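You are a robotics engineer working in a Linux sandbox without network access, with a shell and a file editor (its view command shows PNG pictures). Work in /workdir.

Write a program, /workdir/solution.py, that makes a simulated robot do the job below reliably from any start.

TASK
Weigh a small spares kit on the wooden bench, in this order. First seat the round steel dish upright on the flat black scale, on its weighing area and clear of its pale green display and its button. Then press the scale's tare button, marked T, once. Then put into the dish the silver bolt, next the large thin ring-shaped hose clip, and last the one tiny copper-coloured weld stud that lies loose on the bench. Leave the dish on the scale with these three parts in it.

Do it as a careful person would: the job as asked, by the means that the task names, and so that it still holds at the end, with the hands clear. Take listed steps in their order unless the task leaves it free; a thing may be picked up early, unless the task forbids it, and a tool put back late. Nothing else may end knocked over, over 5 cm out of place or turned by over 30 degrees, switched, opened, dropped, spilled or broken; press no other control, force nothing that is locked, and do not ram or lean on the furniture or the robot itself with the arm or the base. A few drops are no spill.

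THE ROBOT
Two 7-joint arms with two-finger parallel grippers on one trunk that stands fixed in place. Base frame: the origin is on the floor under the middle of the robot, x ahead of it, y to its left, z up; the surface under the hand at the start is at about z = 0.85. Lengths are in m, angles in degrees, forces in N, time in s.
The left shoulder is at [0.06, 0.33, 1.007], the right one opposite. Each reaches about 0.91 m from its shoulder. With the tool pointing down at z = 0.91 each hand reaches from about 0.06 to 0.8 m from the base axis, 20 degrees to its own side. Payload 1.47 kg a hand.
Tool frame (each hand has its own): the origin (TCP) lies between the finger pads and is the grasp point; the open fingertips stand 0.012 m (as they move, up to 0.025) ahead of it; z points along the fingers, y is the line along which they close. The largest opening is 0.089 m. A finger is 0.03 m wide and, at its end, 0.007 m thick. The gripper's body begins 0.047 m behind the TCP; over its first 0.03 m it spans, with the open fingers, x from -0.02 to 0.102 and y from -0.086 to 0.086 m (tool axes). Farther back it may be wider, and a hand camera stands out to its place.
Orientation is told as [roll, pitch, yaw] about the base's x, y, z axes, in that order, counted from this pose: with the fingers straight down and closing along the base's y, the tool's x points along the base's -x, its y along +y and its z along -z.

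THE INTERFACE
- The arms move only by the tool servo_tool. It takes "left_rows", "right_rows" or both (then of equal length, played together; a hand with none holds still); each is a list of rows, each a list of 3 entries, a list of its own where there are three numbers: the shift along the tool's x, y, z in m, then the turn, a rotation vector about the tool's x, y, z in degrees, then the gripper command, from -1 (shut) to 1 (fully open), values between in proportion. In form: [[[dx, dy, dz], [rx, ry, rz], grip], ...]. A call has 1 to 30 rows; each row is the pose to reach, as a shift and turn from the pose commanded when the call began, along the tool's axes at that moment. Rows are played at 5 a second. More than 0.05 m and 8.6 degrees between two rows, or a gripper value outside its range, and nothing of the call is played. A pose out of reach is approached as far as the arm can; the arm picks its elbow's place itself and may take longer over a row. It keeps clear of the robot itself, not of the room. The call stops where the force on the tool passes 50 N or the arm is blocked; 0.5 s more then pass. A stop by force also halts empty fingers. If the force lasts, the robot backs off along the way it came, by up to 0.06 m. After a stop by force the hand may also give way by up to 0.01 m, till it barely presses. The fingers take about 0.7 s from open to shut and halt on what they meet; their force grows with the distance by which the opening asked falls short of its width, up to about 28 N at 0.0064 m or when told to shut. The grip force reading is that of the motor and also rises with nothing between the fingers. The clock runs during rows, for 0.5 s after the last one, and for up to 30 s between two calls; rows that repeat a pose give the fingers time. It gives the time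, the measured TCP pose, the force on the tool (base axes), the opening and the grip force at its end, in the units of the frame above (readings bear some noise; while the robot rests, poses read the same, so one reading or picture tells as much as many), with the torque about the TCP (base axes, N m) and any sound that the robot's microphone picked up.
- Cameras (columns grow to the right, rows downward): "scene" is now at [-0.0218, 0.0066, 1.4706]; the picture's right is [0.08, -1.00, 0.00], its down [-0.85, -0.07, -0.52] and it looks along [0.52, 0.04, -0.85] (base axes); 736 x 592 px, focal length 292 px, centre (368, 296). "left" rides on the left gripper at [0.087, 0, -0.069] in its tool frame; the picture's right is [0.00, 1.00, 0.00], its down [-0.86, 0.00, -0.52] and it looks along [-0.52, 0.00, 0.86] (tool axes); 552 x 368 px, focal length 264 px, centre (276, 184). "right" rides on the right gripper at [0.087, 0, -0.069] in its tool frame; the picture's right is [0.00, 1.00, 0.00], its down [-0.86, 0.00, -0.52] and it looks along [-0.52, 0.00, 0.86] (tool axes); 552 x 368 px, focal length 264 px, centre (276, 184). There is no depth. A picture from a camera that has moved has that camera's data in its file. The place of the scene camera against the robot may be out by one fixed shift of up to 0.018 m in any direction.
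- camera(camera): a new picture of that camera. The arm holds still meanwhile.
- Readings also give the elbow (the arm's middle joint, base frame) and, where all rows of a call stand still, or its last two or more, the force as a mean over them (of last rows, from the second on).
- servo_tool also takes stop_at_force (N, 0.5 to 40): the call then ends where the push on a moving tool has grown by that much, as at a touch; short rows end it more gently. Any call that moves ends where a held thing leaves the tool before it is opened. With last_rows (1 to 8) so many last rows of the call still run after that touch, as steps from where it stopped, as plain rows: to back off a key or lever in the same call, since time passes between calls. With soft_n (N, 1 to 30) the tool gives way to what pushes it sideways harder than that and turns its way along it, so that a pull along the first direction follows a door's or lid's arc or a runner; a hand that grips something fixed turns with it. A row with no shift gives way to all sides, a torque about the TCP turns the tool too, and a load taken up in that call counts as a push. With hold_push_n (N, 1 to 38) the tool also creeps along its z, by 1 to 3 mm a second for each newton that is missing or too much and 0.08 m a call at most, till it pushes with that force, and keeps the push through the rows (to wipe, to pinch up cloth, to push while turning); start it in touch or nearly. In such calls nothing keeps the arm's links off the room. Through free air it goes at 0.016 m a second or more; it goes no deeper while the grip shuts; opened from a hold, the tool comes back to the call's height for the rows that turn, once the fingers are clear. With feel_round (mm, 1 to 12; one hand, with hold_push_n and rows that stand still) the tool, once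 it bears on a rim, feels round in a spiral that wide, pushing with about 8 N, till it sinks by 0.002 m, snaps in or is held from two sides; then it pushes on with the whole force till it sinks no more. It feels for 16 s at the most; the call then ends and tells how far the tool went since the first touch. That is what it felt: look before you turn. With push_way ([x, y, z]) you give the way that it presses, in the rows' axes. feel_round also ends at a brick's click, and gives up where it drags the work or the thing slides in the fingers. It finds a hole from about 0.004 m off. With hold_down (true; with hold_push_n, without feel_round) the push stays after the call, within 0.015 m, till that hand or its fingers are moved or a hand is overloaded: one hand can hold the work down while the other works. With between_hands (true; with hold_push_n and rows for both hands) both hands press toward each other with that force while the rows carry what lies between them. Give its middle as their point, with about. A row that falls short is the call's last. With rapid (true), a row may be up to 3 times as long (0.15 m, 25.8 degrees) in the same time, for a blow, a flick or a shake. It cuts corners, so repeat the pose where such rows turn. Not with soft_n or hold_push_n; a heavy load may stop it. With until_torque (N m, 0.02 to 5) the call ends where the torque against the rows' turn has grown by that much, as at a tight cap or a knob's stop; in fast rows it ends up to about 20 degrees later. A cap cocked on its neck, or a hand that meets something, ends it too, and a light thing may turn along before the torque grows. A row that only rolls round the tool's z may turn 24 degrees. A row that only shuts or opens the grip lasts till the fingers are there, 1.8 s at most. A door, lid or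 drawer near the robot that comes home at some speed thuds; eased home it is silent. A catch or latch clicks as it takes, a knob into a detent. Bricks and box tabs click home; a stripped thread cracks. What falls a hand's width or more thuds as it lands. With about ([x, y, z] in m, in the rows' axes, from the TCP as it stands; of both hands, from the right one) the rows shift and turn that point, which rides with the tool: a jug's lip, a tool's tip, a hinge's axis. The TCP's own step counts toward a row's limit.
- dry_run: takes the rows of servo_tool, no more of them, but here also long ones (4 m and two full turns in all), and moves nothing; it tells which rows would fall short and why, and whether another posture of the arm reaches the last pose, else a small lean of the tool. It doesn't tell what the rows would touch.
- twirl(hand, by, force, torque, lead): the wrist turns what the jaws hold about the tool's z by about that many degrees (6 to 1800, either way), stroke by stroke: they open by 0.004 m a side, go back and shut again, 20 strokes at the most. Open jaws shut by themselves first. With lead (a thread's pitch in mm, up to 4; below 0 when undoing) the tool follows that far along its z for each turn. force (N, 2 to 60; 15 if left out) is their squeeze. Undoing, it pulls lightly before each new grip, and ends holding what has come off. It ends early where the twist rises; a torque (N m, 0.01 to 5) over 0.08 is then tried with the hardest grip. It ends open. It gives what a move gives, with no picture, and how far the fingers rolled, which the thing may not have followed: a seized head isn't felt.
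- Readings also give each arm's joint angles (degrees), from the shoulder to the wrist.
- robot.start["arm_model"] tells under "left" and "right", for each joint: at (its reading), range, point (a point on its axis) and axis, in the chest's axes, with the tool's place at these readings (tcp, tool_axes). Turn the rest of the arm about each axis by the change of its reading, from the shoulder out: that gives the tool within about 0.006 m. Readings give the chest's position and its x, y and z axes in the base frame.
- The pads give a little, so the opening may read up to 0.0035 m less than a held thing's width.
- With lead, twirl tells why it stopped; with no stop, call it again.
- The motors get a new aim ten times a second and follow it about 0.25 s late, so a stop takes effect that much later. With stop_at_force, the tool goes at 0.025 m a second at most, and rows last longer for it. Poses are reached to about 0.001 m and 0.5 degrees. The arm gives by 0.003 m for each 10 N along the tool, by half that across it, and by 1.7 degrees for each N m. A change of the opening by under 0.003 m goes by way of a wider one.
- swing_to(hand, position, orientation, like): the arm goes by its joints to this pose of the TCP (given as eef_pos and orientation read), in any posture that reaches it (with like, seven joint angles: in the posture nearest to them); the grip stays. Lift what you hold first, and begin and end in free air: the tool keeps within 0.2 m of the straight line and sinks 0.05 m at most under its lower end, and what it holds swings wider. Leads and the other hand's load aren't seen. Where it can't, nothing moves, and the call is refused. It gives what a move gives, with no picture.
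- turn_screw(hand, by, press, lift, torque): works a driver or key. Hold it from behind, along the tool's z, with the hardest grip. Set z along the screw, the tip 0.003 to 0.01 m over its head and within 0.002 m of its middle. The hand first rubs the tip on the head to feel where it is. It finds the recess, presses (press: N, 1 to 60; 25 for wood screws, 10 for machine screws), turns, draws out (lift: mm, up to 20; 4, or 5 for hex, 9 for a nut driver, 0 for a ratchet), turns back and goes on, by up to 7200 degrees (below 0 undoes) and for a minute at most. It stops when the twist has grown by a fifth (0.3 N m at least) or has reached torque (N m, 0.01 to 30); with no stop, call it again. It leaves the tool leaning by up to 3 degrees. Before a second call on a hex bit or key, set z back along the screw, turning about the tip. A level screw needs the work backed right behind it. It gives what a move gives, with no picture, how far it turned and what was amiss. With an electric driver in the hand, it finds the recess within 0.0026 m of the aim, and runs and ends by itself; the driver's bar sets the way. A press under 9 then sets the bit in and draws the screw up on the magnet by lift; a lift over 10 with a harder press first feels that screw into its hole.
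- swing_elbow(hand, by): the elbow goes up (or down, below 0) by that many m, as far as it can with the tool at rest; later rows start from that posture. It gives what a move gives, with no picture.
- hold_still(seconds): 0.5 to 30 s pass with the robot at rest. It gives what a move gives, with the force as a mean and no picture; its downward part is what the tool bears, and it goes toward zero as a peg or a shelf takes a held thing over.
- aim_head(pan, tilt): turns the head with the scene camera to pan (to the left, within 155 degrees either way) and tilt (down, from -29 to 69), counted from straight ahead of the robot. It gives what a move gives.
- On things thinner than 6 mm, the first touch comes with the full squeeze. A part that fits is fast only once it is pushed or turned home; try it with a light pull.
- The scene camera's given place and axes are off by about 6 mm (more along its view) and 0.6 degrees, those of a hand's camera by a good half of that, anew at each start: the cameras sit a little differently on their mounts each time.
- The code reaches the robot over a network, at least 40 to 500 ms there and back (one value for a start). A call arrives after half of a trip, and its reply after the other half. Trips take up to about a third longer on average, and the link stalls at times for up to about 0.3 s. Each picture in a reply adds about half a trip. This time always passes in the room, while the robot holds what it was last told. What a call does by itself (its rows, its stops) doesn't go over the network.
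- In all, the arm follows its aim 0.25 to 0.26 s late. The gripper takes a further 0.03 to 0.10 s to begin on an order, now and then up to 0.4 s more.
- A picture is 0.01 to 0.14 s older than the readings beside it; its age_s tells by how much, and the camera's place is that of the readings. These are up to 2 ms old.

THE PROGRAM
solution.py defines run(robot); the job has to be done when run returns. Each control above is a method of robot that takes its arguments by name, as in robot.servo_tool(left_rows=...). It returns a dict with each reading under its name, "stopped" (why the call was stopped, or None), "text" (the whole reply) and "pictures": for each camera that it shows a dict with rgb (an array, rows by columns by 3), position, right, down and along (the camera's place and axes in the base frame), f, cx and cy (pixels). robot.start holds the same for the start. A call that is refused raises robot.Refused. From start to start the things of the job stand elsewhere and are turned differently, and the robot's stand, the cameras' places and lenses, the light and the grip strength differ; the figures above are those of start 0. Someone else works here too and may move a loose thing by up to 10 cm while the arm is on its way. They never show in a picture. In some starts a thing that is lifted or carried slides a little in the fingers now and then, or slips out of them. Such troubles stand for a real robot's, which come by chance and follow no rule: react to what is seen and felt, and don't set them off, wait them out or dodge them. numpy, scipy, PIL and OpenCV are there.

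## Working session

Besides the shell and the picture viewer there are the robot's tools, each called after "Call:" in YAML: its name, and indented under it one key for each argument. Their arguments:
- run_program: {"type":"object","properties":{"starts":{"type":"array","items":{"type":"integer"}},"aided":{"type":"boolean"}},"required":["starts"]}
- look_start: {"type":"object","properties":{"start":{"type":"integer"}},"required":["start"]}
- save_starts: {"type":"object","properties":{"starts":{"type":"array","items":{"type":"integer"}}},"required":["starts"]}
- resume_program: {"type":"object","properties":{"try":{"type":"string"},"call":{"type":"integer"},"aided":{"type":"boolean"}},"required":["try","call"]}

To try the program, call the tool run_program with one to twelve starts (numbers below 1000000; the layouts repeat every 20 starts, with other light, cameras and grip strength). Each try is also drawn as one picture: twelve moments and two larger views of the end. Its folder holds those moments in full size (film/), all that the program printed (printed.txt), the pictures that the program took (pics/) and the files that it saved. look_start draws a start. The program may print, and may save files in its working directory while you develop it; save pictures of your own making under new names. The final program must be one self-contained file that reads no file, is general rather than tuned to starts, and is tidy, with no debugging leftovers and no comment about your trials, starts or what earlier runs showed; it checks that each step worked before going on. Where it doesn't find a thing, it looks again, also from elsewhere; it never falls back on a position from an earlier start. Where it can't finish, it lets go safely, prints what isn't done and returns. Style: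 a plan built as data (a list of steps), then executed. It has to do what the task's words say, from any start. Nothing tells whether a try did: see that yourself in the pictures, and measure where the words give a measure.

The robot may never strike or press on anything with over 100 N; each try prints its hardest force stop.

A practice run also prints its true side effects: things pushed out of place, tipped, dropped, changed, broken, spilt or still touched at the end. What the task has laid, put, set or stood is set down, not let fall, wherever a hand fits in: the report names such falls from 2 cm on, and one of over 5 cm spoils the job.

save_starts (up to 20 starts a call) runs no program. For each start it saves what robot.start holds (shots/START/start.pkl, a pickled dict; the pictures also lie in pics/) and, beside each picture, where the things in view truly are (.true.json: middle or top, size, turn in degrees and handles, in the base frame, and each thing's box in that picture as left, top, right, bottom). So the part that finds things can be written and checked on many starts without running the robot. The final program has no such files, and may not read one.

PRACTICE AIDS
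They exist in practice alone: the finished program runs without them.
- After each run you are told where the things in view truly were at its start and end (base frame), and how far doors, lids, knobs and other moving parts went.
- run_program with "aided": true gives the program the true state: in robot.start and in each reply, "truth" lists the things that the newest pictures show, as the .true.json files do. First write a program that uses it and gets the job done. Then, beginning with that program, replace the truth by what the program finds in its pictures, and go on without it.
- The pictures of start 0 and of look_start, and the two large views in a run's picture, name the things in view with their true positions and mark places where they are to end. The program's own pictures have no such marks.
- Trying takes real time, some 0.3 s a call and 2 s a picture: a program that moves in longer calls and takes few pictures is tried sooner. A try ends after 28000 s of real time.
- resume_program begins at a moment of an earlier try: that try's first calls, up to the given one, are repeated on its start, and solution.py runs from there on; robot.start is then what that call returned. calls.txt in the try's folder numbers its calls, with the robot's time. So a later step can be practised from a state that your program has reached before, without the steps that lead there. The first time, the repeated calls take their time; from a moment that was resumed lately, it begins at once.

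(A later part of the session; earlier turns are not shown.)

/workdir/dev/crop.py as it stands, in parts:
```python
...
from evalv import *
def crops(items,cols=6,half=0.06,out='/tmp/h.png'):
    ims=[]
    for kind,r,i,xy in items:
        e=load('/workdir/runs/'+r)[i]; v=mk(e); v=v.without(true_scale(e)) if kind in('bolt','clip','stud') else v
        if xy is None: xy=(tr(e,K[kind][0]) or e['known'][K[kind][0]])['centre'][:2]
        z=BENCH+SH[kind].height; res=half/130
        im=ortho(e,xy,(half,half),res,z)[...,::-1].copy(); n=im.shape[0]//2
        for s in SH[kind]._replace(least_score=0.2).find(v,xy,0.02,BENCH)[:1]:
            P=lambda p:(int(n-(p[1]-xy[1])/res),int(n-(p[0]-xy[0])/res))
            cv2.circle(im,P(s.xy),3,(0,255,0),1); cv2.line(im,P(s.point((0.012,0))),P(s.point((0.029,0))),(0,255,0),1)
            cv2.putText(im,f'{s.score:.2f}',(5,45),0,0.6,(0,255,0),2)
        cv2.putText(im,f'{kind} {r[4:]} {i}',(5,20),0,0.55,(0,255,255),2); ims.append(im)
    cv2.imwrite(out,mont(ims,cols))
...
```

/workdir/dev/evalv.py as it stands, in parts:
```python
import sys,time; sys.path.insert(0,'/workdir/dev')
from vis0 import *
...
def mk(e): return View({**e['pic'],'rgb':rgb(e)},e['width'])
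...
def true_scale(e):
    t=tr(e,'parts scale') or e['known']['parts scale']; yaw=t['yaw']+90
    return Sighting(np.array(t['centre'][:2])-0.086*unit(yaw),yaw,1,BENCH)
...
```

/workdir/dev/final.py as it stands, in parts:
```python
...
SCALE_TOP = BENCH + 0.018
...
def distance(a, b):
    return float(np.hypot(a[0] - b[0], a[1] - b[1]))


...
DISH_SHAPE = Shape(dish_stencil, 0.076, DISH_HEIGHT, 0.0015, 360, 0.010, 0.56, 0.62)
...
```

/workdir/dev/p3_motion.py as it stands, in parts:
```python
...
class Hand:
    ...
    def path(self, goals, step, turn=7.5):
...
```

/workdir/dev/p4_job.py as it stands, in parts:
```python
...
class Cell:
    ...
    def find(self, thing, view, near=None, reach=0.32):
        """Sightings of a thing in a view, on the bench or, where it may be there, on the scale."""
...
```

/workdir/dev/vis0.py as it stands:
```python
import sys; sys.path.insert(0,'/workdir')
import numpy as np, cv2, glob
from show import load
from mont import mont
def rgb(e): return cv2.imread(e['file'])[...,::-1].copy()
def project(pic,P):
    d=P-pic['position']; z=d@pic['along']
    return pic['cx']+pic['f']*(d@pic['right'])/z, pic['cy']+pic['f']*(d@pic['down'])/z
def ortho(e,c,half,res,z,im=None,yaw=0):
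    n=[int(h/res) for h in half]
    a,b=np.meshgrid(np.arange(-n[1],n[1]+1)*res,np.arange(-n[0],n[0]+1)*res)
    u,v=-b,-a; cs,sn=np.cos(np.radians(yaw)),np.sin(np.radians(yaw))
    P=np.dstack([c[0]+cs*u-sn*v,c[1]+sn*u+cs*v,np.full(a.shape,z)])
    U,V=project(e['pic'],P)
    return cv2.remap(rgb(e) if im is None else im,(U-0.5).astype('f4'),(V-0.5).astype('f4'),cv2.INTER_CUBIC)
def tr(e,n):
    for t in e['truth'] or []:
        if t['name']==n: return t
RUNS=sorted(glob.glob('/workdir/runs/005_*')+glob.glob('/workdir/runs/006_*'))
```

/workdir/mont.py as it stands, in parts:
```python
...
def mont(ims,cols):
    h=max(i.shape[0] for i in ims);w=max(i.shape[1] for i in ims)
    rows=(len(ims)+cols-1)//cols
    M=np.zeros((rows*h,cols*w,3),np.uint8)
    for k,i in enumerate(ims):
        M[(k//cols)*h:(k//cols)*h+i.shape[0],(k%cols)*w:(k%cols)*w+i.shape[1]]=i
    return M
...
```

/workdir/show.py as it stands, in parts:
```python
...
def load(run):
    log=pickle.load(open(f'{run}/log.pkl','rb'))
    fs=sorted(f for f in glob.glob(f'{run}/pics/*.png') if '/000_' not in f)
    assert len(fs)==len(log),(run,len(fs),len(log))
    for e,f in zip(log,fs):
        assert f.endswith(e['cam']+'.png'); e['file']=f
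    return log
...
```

Call:
run_program:
  starts: [11,12,13,19]
  aided: true

```text
start 11: the program ran to its end; ended at 221 s after 119 calls; force stops 0; side effects: none; picture: runs/008_start11/film.png
truly, at the start (base frame, m): steel parts dish middle [0.56, 0.193, 0.871], turned 9.0 degrees; parts scale pan top [0.618, -0.001, 0.868], turned -90.0 degrees; parts scale tare button middle [0.514, -0.056, 0.869], slid to -0.0 (shut 0.0, open 0.002); bolt middle [0.31, 0.329, 0.859], turned -89.0 degrees; parts dish top [0.56, 0.193, 0.864], turned 9.0 degrees; hose clip middle [0.336, -0.037, 0.856], turned 5.0 degrees; weld stud middle [0.442, -0.142, 0.853], turned -169.0 degrees; parts scale middle [0.6, -0.001, 0.859], turned -90.0 degrees; cross screwdriver middle [0.67, -0.201, 0.865], turned 2.0 degrees; spanner middle [0.67, -0.151, 0.854], turned 0.0 degrees; sample jug middle [0.63, 0.399, 0.922], turned -70.0 degrees
truly, at the end (base frame, m): steel parts dish middle [0.619, -0.004, 0.889], turned 9.0 degrees; parts scale pan top [0.618, -0.001, 0.868], turned -90.0 degrees; parts scale tare button middle [0.514, -0.056, 0.869], slid to -0.0 (shut 0.0, open 0.002); bolt middle [0.594, -0.007, 0.891], turned -91.0 degrees; parts dish top [0.619, -0.004, 0.882], turned 9.0 degrees; hose clip middle [0.632, 0.001, 0.888], turned -76.0 degrees; weld stud middle [0.441, -0.144, 0.853], turned -171.0 degrees; sample jug middle [0.63, 0.399, 0.922], turned -70.0 degrees; marker pen middle [0.535, -0.59, 0.859], turned -87.0 degrees; cross screwdriver middle [0.67, -0.201, 0.865], turned 2.0 degrees
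truly, parts that move: parts scale tare button slides from 0 (shut) to 2 (open) mm: -0 at the start, -0 to -0 on the way, -0 at the end
eld stud into the dish:the weld stud is not where it was seen | eld stud into the dish:the dish is not where it was seen ['leave the dish on the scale; the scale reads 600 g'] 31

start 12: the program ran to its end; ended at 656 s after 322 calls; force stops 0; side effects: none; picture: runs/008_start12/film.png
truly, at the start (base frame, m): steel parts dish middle [0.635, 0.197, 0.871], turned -89.0 degrees; parts scale pan top [0.668, 0.018, 0.868], turned -90.0 degrees; parts scale tare button middle [0.564, -0.037, 0.869], slid to -0.0 (shut 0.0, open 0.002); bolt middle [0.33, 0.181, 0.859], turned -107.0 degrees; parts dish top [0.635, 0.197, 0.864], turned -89.0 degrees; hose clip middle [0.39, -0.043, 0.856], turned 112.0 degrees; weld stud middle [0.394, 0.124, 0.853], turned -142.0 degrees; parts scale middle [0.65, 0.018, 0.859], turned -90.0 degrees; cross screwdriver middle [0.72, -0.182, 0.865], turned 2.0 degrees; spanner middle [0.72, -0.132, 0.854], turned 0.0 degrees
truly, at the end (base frame, m): steel parts dish middle [0.673, 0.021, 0.889], turned -85.0 degrees; parts scale pan top [0.668, 0.018, 0.868], turned -90.0 degrees; parts scale tare button middle [0.564, -0.037, 0.869], slid to -0.0 (shut 0.0, open 0.002); bolt middle [0.645, 0.016, 0.891], turned -91.0 degrees; parts dish top [0.673, 0.021, 0.882], turned -85.0 degrees; hose clip middle [0.692, 0.032, 0.888], turned 102.0 degrees; weld stud middle [0.442, 0.145, 0.853], turned -95.0 degrees; parts scale middle [0.65, 0.018, 0.859], turned -90.0 degrees; sample jug middle [0.68, 0.418, 0.922], turned -70.0 degrees; nut middle [0.79, 0.188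, 0.854], turned -80.0 degrees; washer middle [0.82, 0.238, 0.851], turned -90.0 degrees; spanner middle [0.72, -0.132, 0.854], turned 0.0 degrees; cross screwdriver middle [0.72, -0.182, 0.865], turned 2.0 degrees
truly, parts that move: parts scale tare button slides from 0 (shut) to 2 (open) mm: -0 at the start, -0 to -0 on the way, -0 at the end
the bolt into the dish:the dish is not where it was seen | the bolt into the dish:the dish is not where it was seen | the bolt into the dish:the dish is not where it was seen | the bolt into the dish:the dish is not where it was seen | the bolt into the dish:the dish is not where it was seen | the bolt into the dish:the fingers did not close on the bolt | eld stud into the dish:the dish is not where it was seen | eld stud into the dish:the dish is not where it was seen | eld stud into the dish:the dish is not where it was seen | eld stud into the dish:the dish is not where it was seen | eld stud into the dish:the dish is not where it was seen | eld stud into the dish:the dish is not where it was seen | eld stud into the dish:the arm fell short of a pose | rt of a pose. Not done:put the weld stud into the dish; leave the dish on ['put the hose clip into the dish; the scale reads 60 g'] 69

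start 13: the program ran to its end; ended at 93 s after 54 calls; force stops 0; side effects: none; picture: runs/008_start13/film.png
truly, at the start (base frame, m): steel parts dish middle [0.504, 0.063, 0.871], turned -178.0 degrees; parts scale pan top [0.512, -0.14, 0.868], turned -90.0 degrees; parts scale tare button middle [0.408, -0.195, 0.869], slid to -0.0 (shut 0.0, open 0.002); bolt middle [0.306, 0.03, 0.859], turned -138.0 degrees; parts dish top [0.504, 0.063, 0.864], turned -178.0 degrees; hose clip middle [0.306, -0.186, 0.856], turned -173.0 degrees; weld stud middle [0.298, -0.437, 0.853], turned 98.0 degrees; cross screwdriver middle [0.564, -0.34, 0.865], turned 2.0 degrees; sample jug middle [0.524, 0.26, 0.922], turned -70.0 degrees; parts scale middle [0.494, -0.14, 0.859], turned -90.0 degrees; spanner middle [0.564, -0.29, 0.854], turned 0.0 degrees; nut middle [0.634, 0.03, 0.854], turned -80.0 degrees; washer middle [0.664, 0.08, 0.851], turned -90.0 degrees
truly, at the end (base frame, m): steel parts dish middle [0.513, -0.139, 0.889], turned -170.0 degrees; parts scale pan top [0.512, -0.14, 0.868], turned -90.0 degrees; parts scale tare button middle [0.408, -0.195, 0.869], slid to -0.0 (shut 0.0, open 0.002); bolt middle [0.306, 0.03, 0.859], turned -138.0 degrees; parts dish top [0.513, -0.139, 0.882], turned -170.0 degrees; hose clip middle [0.306, -0.186, 0.856], turned -173.0 degrees; weld stud middle [0.298, -0.437, 0.853], turned 98.0 degrees; sample jug middle [0.524, 0.26, 0.922], turned -70.0 degrees; cross screwdriver middle [0.564, -0.34, 0.865], turned 2.0 degrees; marker pen middle [0.535, -0.64, 0.859], turned -87.0 degrees; spanner middle [0.564, -0.29, 0.854], turned 0.0 degrees; spare feed rail middle [0.694, -0.52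, 0.861], turned -90.0 degrees; parts scale middle [0.494, -0.14, 0.859], turned -90.0 degrees; wire brush middle [0.779, -0.52, 0.87], turned -90.0 degrees
truly, parts that move: parts scale tare button slides from 0 (shut) to 2 (open) mm: -0 at the start, -0 to -0 on the way, -0 at the end
 the dish on the scale:the dish is not where it was seen | nnot be read. Not done:seat the dish on the scale; press the tare button; [] 19

start 19: the program ran to its end; ended at 164 s after 82 calls; force stops 0; side effects: none; picture: runs/008_start19/film.png
truly, at the start (base frame, m): steel parts dish middle [0.61, 0.155, 0.871], turned -79.0 degrees; parts scale pan top [0.601, -0.04, 0.868], turned -90.0 degrees; parts scale tare button middle [0.497, -0.095, 0.869], slid to -0.0 (shut 0.0, open 0.002); bolt middle [0.405, 0.137, 0.859], turned 113.0 degrees; parts dish top [0.61, 0.155, 0.864], turned -79.0 degrees; hose clip middle [0.363, -0.127, 0.856], turned 102.0 degrees; weld stud middle [0.348, -0.178, 0.853], turned 43.0 degrees; parts scale middle [0.583, -0.04, 0.859], turned -90.0 degrees; cross screwdriver middle [0.653, -0.24, 0.865], turned 2.0 degrees; spanner middle [0.653, -0.19, 0.854], turned 0.0 degrees; sample jug middle [0.613, 0.36, 0.922], turned -70.0 degrees
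truly, at the end (base frame, m): steel parts dish middle [0.604, -0.044, 0.889], turned -78.0 degrees; parts scale pan top [0.601, -0.04, 0.868], turned -90.0 degrees; parts scale tare button middle [0.497, -0.095, 0.869], slid to -0.0 (shut 0.0, open 0.002); bolt middle [0.479, 0.107, 0.859], turned -17.0 degrees; parts dish top [0.604, -0.044, 0.882], turned -78.0 degrees; hose clip middle [0.363, -0.127, 0.856], turned 102.0 degrees; parts scale middle [0.583, -0.04, 0.859], turned -90.0 degrees; nut middle [0.723, 0.13, 0.854], turned -80.0 degrees; sample jug middle [0.613, 0.36, 0.922], turned -70.0 degrees; washer middle [0.753, 0.18, 0.851], turned -90.0 degrees; spanner middle [0.653, -0.19, 0.854], turned 0.0 degrees; cross screwdriver middle [0.653, -0.24, 0.865], turned 2.0 degrees
truly, parts that move: parts scale tare button slides from 0 (shut) to 2 (open) mm: -0 at the start, -0 to -0 on the way, -0 at the end
 the dish on the scale:the dish is not where it was seen | the bolt into the dish:the arm fell short of a pose | rt of a pose. Not done:put the bolt into the dish; put the hose clip into ['press the tare button; the scale reads 0 g'] 17
```

```bash
cd /workdir && cat > lg.sh <<'E'
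#!/bin/bash
# lg.sh run from to : compact log between call numbers
awk -v a=$2 -v b=$3 '{ if ($1 ~ /^[0-9]+$/) n=$1; if (n>=a && n<=b) print }' /workdir/runs/$1/out.txt | sed 's/<_spy_insp//; s/stopped in row/STOP/; s/the push on the tool has changed by as much as was asked/touch/; s/; the commanded pose is now the measured one//' | cut -c1-${4:-230}
E
chmod +x lg.sh; ./lg.sh 008_start11 104 119; echo; ./lg.sh 008_start19 60 82; echo; ./lg.sh 008_start13 30 54 150
```

```text
104 188.9 right grip<pick_up<add_part:weld stud [0.4373, -0.1408, 0.876] [0, 0, -171] w 0.0058 gf 27.3 F [0.7, -0.8, 0.0] [-6, -2, 32, 135, 2, 47, 16]
     truth 105 weld stud [0.442, -0.14, 0.853] -> [0.442, -0.143, 0.891] -169.0 9
105 190.3 right move<add_part:weld stud [0.4374, -0.1441, 0.9144] [0, 0, -171] w 0.0058 gf 27.2 F [-0.2, 0.4, -0.4] [-5, -7, 31, 132, 4, 53, 14]
     truth 106 weld stud [0.442, -0.143, 0.891] -> [0.623, -0.037, 0.924] -59.0 9
106 194.7 right move<add_part:weld stud [0.6251, -0.0417, 0.947] [0, 0, -60] w 0.0058 gf 26.3 F [-0.2, 0.3, 0.2] [7, 38, 31, 72, -19, 75, -82]
107 pic 27 right add_part:weld stud
     truth 108 weld stud [0.623, -0.037, 0.924] -> [0.441, -0.144, 0.893] -170.0 9
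108 199.2 right move<add_part:weld stud [0.4367, -0.1449, 0.9161] [0, 0, -171] w 0.0058 gf 26.5 F [1.2, 0.3, 0.6] [-3, -7, 28, 132, 4, 54, 13]
put the weld stud into the dish: the dish is not where it was seen
     truth 109 weld stud [0.441, -0.144, 0.893] -> [0.441, -0.144, 0.853] -171.0 6
109 202.9 right feel<withdraw [0.4365, -0.1449, 0.8757] [0, 0, -171] w 0.0058 gf 26.6 F [0.2, -0.1, 0.3] [-3, -2, 29, 135, 2, 47, 16] STOP 15 (right hand): the force on the tool changed by as much as was asked; the commanded pose 
110 203.8 right grip<let_go<withdraw [0.4365, -0.1449, 0.8756] [0, 0, -171] w 0.0158 gf 0.1 F [0.5, 0.0, -0.2] [-3, -2, 29, 135, 2, 47, 16]
111 205.0 right move<let_go<withdraw [0.4363, -0.1448, 0.9254] [0, 0, -171] w 0.0158 gf 0.0 F [-0.2, 0.3, 0.6] [-3, -8, 28, 131, 5, 56, 14]
112 209.6 right move<travel<look_at [0.4965, -0.045, 1.0416] [0, 0, -52] w 0.0888 gf 0.0 F [-0.7, 0.8, -0.5] [6, 10, 29, 94, -5, 78, -91]
113 211.8 right move<travel<look_at [0.524, -0.0014, 1.0432] [0, 0, -1] w 0.0888 gf 0.1 F [0.5, 0.4, -0.3] [8, 21, 35, 81, -12, 82, -136]
114 pic 28 right look_at<inspect_scale
     find scale 0.03 [([0.512, -0.003], 0, 0.89, 0.85)]
115 213.9 right move<travel<look_at [0.5038, 0.0253, 1.0429] [0, 0, 3] w 0.0888 gf 0.0 F [-0.3, 0.1, -0.5] [10, 22, 36, 81, -13, 82, -136]
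116 pic 29 right look_at<inspect_scale
     find scale 0.03 [([0.513, -0.003], 0, 0.85, 0.85), ([0.513, -0.028], 0, 0.62, 0.85)]
117 216.6 right move<travel<look_at [0.5126, -0.0385, 1.041] [0, 0, -4] w 0.0888 gf 0.1 F [0.4, 0.6, 0.3] [3, 14, 35, 90, -8, 79, -138]
118 pic 30 right look_at<inspect_scale
     find scale 0.03 [([0.513, -0.002], 0, 0.96, 0.85)]
     SCALE [ 0.513  -0.0015] -1.5 600 g offset 0.0034 0.76
     find weld stud 0.32 [([0.438, -0.146], -170, 0.92, 0.85), ([0.857, -0.028], -154, 0.36, 0.85), ([0.448, -0.234], -150, 0.32, 0.85)]
Done: put the weld stud into the dish; the scale reads 600 g
Done: leave the dish on the scale; the scale reads 600 g
119 221.2 right move<travel<park [0.3988, -0.4523, 1.0915] [0, 0, -64] w 0.0888 gf 0.0 F [0.6, 0.7, -0.5] [-27, -23, 6, 119, 3, 84, -138]

60 DRY right hand would fall short: row 6, 7 (row 6: joint 7 at its end (1 is at the shoulder); short by 0.013 m and 25.0 degrees; another posture of the arm reaches the last pose)
61 DRY right hand would fall short: row 6, 7 (row 6: joint 7 at its end (1 is at the shoulder); short by 0.012 m and 25.0 degrees; another posture of the arm reaches the last pose)
62 DRY left hand would fall short: row 6 (row 6: joint 7 at its end (1 is at the shoulder); short by 0.001 m and 3.0 degrees; another posture of the arm reaches the last pose)
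63 DRY left hand would fall short: row 6 (row 6: joint 7 at its end (1 is at the shoulder); short by 0.001 m and 3.0 degrees; another posture of the arm reaches the last pose)
64 DRY right hand would fall short: row 6, 7 (row 6: joint 7 at its end (1 is at the shoulder); short by 0.012 m and 25.0 degrees; another posture of the arm reaches the last pose)
65 DRY right hand would fall short: row 6, 7 (row 6: joint 7 at its end (1 is at the shoulder); short by 0.013 m and 25.0 degrees; another posture of the arm reaches the last pose)
66 DRY left hand would fall short: row 7, 8 (row 7: joint 7 at its end (1 is at the shoulder); short by 0.003 m and 30.0 degrees; another posture of the arm reaches the last pose)
68 125.7 right move<travel<pick_up:bolt [0.4067, 0.1322, 1.0406] [0, 0, -152] w 0.0821 gf 0.0 F [0.1, 0.8, 0.6] [44, 21, 12, 78, -4, 82, 28]
69 132.7 right feel<descend<pick_up:bolt [0.4097, 0.131, 0.9085] [0, 0, -153] w 0.0821 gf 0.1 F [0.2, 0.2, -0.6] [46, 24, 9, 96, -4, 61, 28]
70 pic 16 right look_again<pick_up<add_part:bolt
     find bolt 0.02 [([0.403, 0.133], 111, 0.84, 0.85)]
71 134.6 right move<pick_up<add_part:bolt [0.4061, 0.1353, 0.9] [0, 0, -153] w 0.0821 gf 0.0 F [-0.3, -0.1, -0.3] [46, 24, 9, 96, -4, 60, 29]
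72 138.2 right feel<pick_up<add_part:bolt [0.4062, 0.1353, 0.8651] [0, 0, -153] w 0.0821 gf 0.2 F [-0.4, 0.1, 0.6] [46, 27, 8, 98, -5, 55, 29] STOP 14 (right hand): the force on the tool changed by as much as was asked; the comman
73 139.4 right move<pick_up<add_part:bolt [0.4068, 0.1361, 0.8727] [0, 0, -153] w 0.0821 gf 0.1 F [0.6, -0.3, -1.2] [46, 26, 8, 98, -5, 56, 29]
74 141.2 right grip<pick_up<add_part:bolt [0.4068, 0.136, 0.8726] [0, 0, -153] w 0.0574 gf 27.7 F [1.0, 0.0, -1.1] [46, 26, 8, 98, -5, 56, 29]
     truth 75 bolt [0.406, 0.136, 0.859] -> [0.407, 0.13, 0.9] 113.0 1
75 142.9 right move<add_part:bolt [0.408, 0.1303, 0.9138] [0, 0, -153] w 0.0574 gf 28.1 F [-0.5, 0.1, -0.6] [45, 24, 9, 95, -4, 62, 28]
     truth 76 bolt [0.407, 0.13, 0.9] -> [0.455, 0.115, 0.911] -98.0 1
76 147.8 right move<add_part:bolt [0.4535, 0.1149, 0.9245] [0, 0, -4] w 0.0574 gf 27.3 F [0.1, -0.4, 0.0] [24, 29, 32, 89, -16, 67, -117]
     truth 77 bolt [0.455, 0.115, 0.911] -> [0.479, 0.107, 0.915] -17.0 1
77 152.1 right move<add_part:bolt [0.479, 0.1055, 0.929] [0, 0, 77] w 0.0574 gf 27.2 F [0.5, 0.1, -1.0] [1, 84, 110, 80, -87, 110, -175] right hand out of reach, approached as far as the arm can: row 12 (row 12: joint 7 at its end
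put the bolt into the dish: the arm fell short of a pose
     truth 78 bolt [0.479, 0.107, 0.915] -> [0.479, 0.107, 0.859] -17.0 1
78 157.2 right feel<withdraw [0.4785, 0.106, 0.8724] [0, 0, 77] w 0.0574 gf 27.7 F [0.3, -0.9, 1.3] [-2, 89, 106, 84, -90, 106, -174] STOP 20 (right hand): the force on the tool changed by as much as was asked; the commanded pose 
79 159.3 right grip<let_go<withdraw [0.4789, 0.1047, 0.8726] [0, 0, 77] w 0.0678 gf 0.0 F [0.3, 0.4, 0.4] [-2, 89, 106, 84, -90, 106, -174]
80 160.8 right move<let_go<withdraw [0.4793, 0.1045, 0.9221] [1, 0, 77] w 0.0678 gf 0.0 F [0.6, 1.2, 0.0] [0, 84, 109, 80, -87, 109, -175]
81 162.5 right move<travel<look_at [0.4797, 0.1034, 0.9421] [0, 0, 77] w 0.0883 gf 0.0 F [0.3, -0.2, 0.2] [2, 84, 112, 78, -88, 112, -176] right hand out of reach, approached as far as the arm can: row 1 (row 1: joint 7 at its end
Stopped, as the arm fell short of a pose. Not done: put the bolt into the dish; put the hose clip into the dish; put the weld stud into the dish; leave the dish on the scale
82 163.6 right move<let_go<withdraw [0.4799, 0.1023, 0.9506] [0, 0, 77] w 0.0883 gf 0.0 F [0.0, 0.0, -0.2] [2, 83, 112, 78, -87, 113, -175] right hand out of reach, approached as far as the arm can: row 1 (row 1: joint 7 at its en

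30 59.2 right grip<seat_dish [0.3683, 0.0576, 0.8939] [21, 0, -40] w 0.0035 gf 21.4 F [0.8, -0.5, 0.4] [80, -1, -29, 138, -2, 21, -87]
     truth 31 steel parts dish [0.415, 0.113, 0.872] -> [0.417, 0.112, 0.918] -169.0 2
31 61.0 right move<seat_dish [0.3697, 0.0565, 0.9395] [21, 0, -40] w 0.0035 gf 21.7 F [-0.5, 0.4, -3.1] [79, -6, -28, 135, -7, 30, -84]
     truth 32 steel parts dish [0.417, 0.112, 0.918] -> [0.512, -0.139, 0.915] -170.0 2
32 64.8 right move<seat_dish [0.4641, -0.1943, 0.9368] [21, 0, -40] w 0.0035 gf 21.1 F [-0.5, 0.2, -2.4] [68, -28, -53, 146, -17, 35, -112]
     truth 33 steel parts dish [0.512, -0.139, 0.915] -> [0.513, -0.138, 0.89] -169.0 2
33 67.7 right feel<seat_dish [0.4651, -0.1936, 0.9115] [21, 0, -40] w 0.0035 gf 22.1 F [0.5, -0.5, -2.3] [71, -25, -57, 148, -16, 30, -114] STOP 11 (r
34 68.8 right grip<let_go<seat_dish [0.4653, -0.1936, 0.9117] [21, 0, -40] w 0.023 gf 0.1 F [0.0, 0.3, 0.0] [71, -25, -57, 148, -16, 30, -114]
35 70.2 right move<let_go<seat_dish [0.4534, -0.2065, 0.9581] [21, 0, -40] w 0.023 gf 0.1 F [0.2, 0.0, -0.7] [63, -33, -49, 146, -19, 40, -111]
36 72.6 right move<travel<look_at [0.4089, -0.1755, 1.0429] [0, 0, -12] w 0.0888 gf 0.0 F [-0.3, -0.5, -0.4] [73, -26, -40, 123, -17, 78, -128]
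37 pic 10 right look_at<inspect_scale
     find scale 0.03 [([0.404, -0.138], -1, 0.9, 0.85)]
38 74.6 right move<travel<look_at [0.4186, -0.1364, 1.0421] [0, 0, -8] w 0.0888 gf 0.1 F [0.2, -0.9, -0.5] [76, -19, -41, 119, -13, 76, -132]
39 pic 11 right look_at<inspect_scale
     find scale 0.03 [([0.404, -0.139], 1, 0.86, 0.85)]
40 76.8 right move<travel<look_at [0.3977, -0.1064, 1.0421] [0, 0, -3] w 0.0888 gf 0.1 F [-0.2, -1.2, -0.8] [80, -20, -40, 119, -13, 76, -132]
41 pic 12 right look_at<inspect_scale
     find scale 0.03 [([0.405, -0.14], 1, 0.87, 0.85), ([0.405, -0.165], 2, 0.63, 0.85)]
42 79.1 right move<travel<look_at [0.4081, -0.1743, 1.0412] [0, 0, -13] w 0.0888 gf 0.1 F [-0.3, 1.0, 0.4] [73, -26, -40, 123, -17, 78, -128]
43 pic 13 right look_at<inspect_scale
     find scale 0.03 [([0.404, -0.138], -1, 0.89, 0.85)]
44 81.1 right move<travel<look_at [0.4187, -0.1362, 1.0434] [0, 0, -8] w 0.0888 gf 0.1 F [0.6, 0.3, -0.2] [77, -19, -42, 118, -13, 77, -132]
45 pic 14 right look_at<inspect_scale
     find scale 0.03 [([0.405, -0.139], 0, 0.85, 0.85)]
46 83.1 right move<travel<look_at [0.3975, -0.1075, 1.0422] [0, 0, -3] w 0.0888 gf 0.1 F [0.5, 0.1, -0.1] [79, -19, -39, 119, -12, 76, -132]
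47 pic 15 right look_at<inspect_scale
     find scale 0.03 [([0.405, -0.14], 0, 0.88, 0.85)]
48 85.1 right move<travel<look_at [0.4081, -0.174, 1.0415] [0, 0, -13] w 0.0888 gf 0.2 F [-0.7, 0.1, 0.3] [74, -26, -40, 123, -17, 78, -128]
49 pic 16 right look_at<inspect_scale
     find scale 0.03 [([0.404, -0.138], -1, 0.89, 0.85)]
50 87.1 right move<travel<look_at [0.4194, -0.1362, 1.0431] [0, 0, -8] w 0.0888 gf 0.1 F [1.1, -1.0, 0.6] [77, -19, -42, 118, -13, 77, -132]
51 pic 17 right look_at<inspect_scale
     find scale 0.03 [([0.405, -0.139], 0, 0.86, 0.85)]
52 88.9 right move<travel<look_at [0.3977, -0.1075, 1.0424] [0, 0, -3] w 0.0888 gf 0.0 F [0.1, 0.2, -0.2] [79, -20, -39, 119, -13, 76, -132]
53 pic 18 right look_at<inspect_scale
     find scale 0.03 [([0.405, -0.14], 1, 0.87, 0.85), ([0.405, -0.165], 2, 0.63, 0.85)]
Stopped, as the scale's display cannot be read. Not done: seat the dish on the scale; press the tare button; put the bolt into the dish; put the hose 
54 92.6 right move<travel<park [0.3995, -0.4515, 1.0915] [0, 0, -64] w 0.0888 gf 0.1 F [0.4, 0.3, -0.6] [48, -39, -47, 117, -27, 92, -108]
```

```bash
cd /workdir && cat > /tmp/d2.py <<'E'
import sys; sys.path.insert(0,'/workdir/dev')
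from evalv import *
ims=[];big=[]
for r in sorted(glob.glob('/workdir/runs/008_*')):
    L=load(r); k=0;m=0
    for i,e in enumerate(L):
        if 'inspect' in e['tag'] and 'locate' not in e['tag']:
            k+=1
            if k%2 or k>14: continue
            sc=true_scale(e); ims.append(ortho(e,sc.xy,(0.024,0.044),0.0004,0.868)[...,::-1])
        if e['tag'].startswith('add_part'):
            v=mk(e); c=e['known']['steel parts dish']['centre']
            f=DISH_SHAPE._replace(least_score=0.2).find(v,c[:2],0.015,SCALE_TOP)
            print(r[-7:],i,e['tag'],[(round(float(s.score),2),round(distance(s.xy,c),4)) for s in f[:1]])
            m+=1
            if m in(1,3) or i==19: big.append(cv2.imread(e['file']))
cv2.imwrite('/tmp/h.png',np.vstack([mont(ims,7)[:,:1547],mont(big[:6],3)[:,:1547]]))
E
python3 /tmp/d2.py
```

```text
start11 11 add_part:bolt [(0.64, 0.0032)]
start11 16 add_part:hose clip [(0.72, 0.0031)]
start11 27 add_part:weld stud [(0.55, 0.0017)]
start12 10 add_part:bolt [(0.49, 0.0128)]
start12 14 add_part:bolt [(0.49, 0.0037)]
start12 18 add_part:bolt [(0.52, 0.0027)]
start12 22 add_part:bolt [(0.49, 0.0114)]
start12 26 add_part:bolt [(0.52, 0.0017)]
start12 34 add_part:bolt [(0.6, 0.003)]
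start12 39 add_part:hose clip [(0.66, 0.0055)]
start12 43 add_part:weld stud [(0.41, 0.0209)]
start12 47 add_part:weld stud [(0.41, 0.0218)]
start12 52 add_part:weld stud [(0.39, 0.0224)]
start12 56 add_part:weld stud [(0.4, 0.0227)]
start12 61 add_part:weld stud [(0.41, 0.0213)]
start12 65 add_part:weld stud [(0.34, 0.0206)]Traceback (most recent call last):
  File "/tmp/d2.py", line 17, in <module>
    cv2.imwrite('/tmp/h.png',np.vstack([mont(ims,7)[:,:1547],mont(big[:6],3)[:,:1547]]))
                             ~~~~~~~~~^^^^^^^^^^^^^^^^^^^^^^^^^^^^^^^^^^^^^^^^^^^^^^^^^
    return _nx.concatenate(arrs, 0, dtype=dtype, casting=casting)
           ~~~~~~~~~~~~~~~^^^^^^^^^^^^^^^^^^^^^^^^^^^^^^^^^^^^^^^
ValueError: all the input array dimensions except for the concatenation axis must match exactly, but along dimension 1, the array at index 0 has size 1533 and the array at index 1 has size 1547
```

View /tmp/h.png

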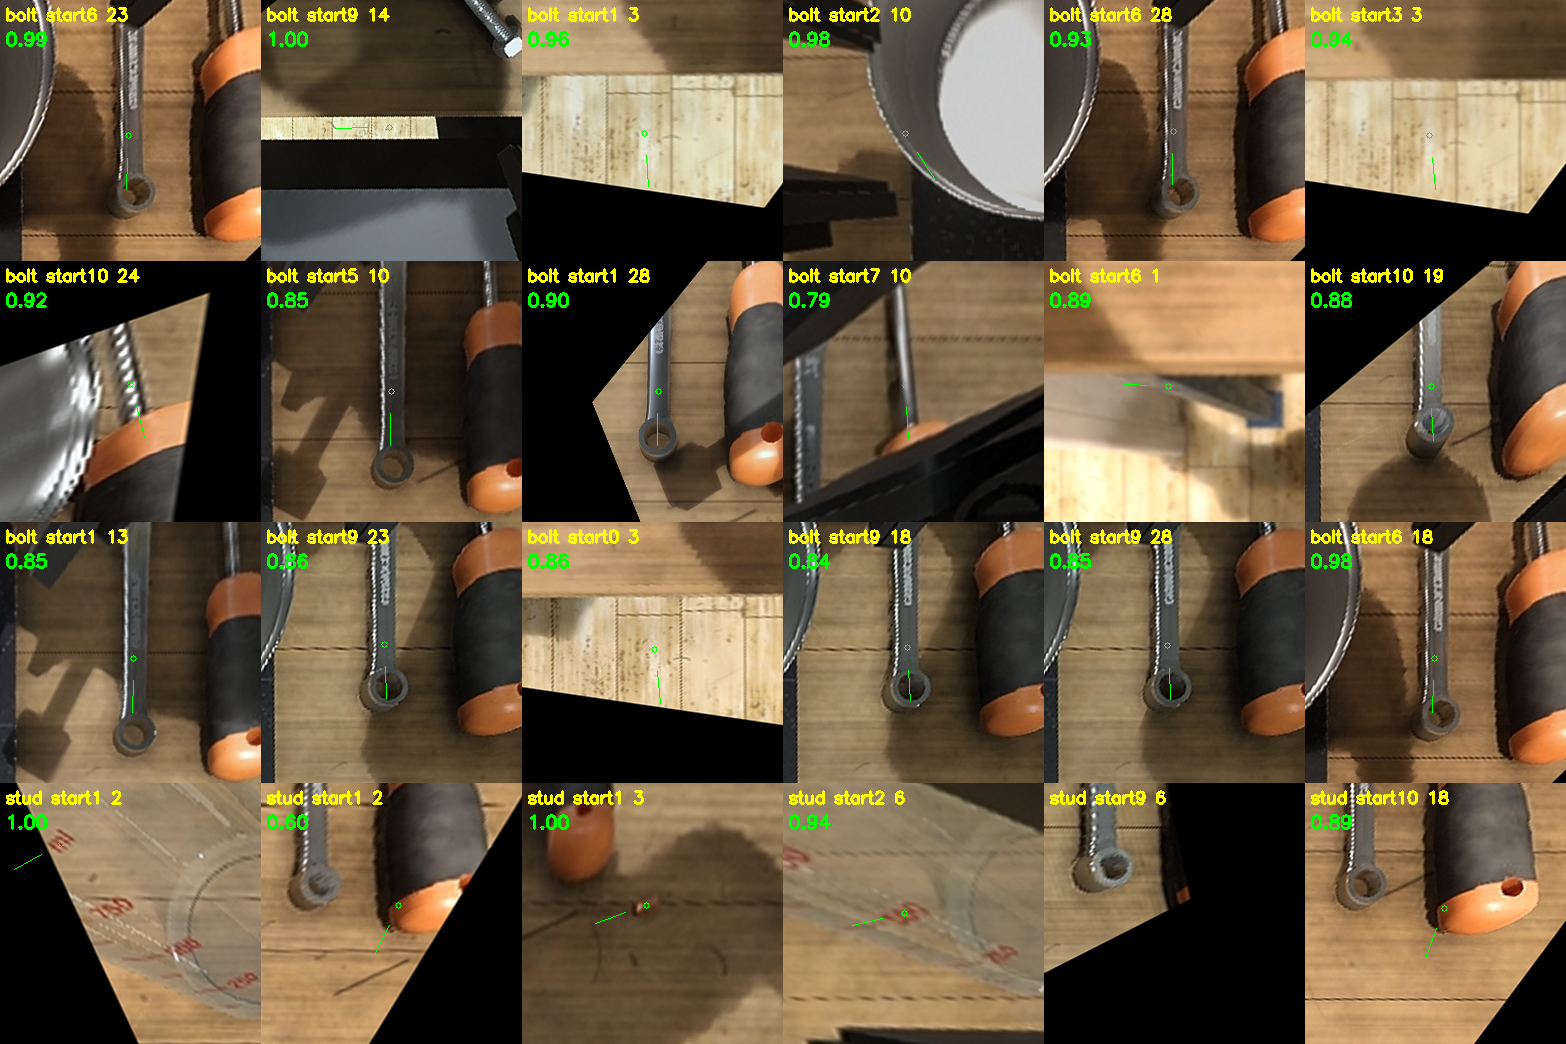

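```bash
cd /workdir && rm /tmp/h.png; sed -i 's/1547/1533/g; s/m in(1,3) or i==19/(r[-2:],i) in(("11",27),("12",10),("12",43))/' /tmp/d2.py && python3 /tmp/d2.py >/dev/null && ls /tmp/h.png
```

```text
/tmp/h.png
```

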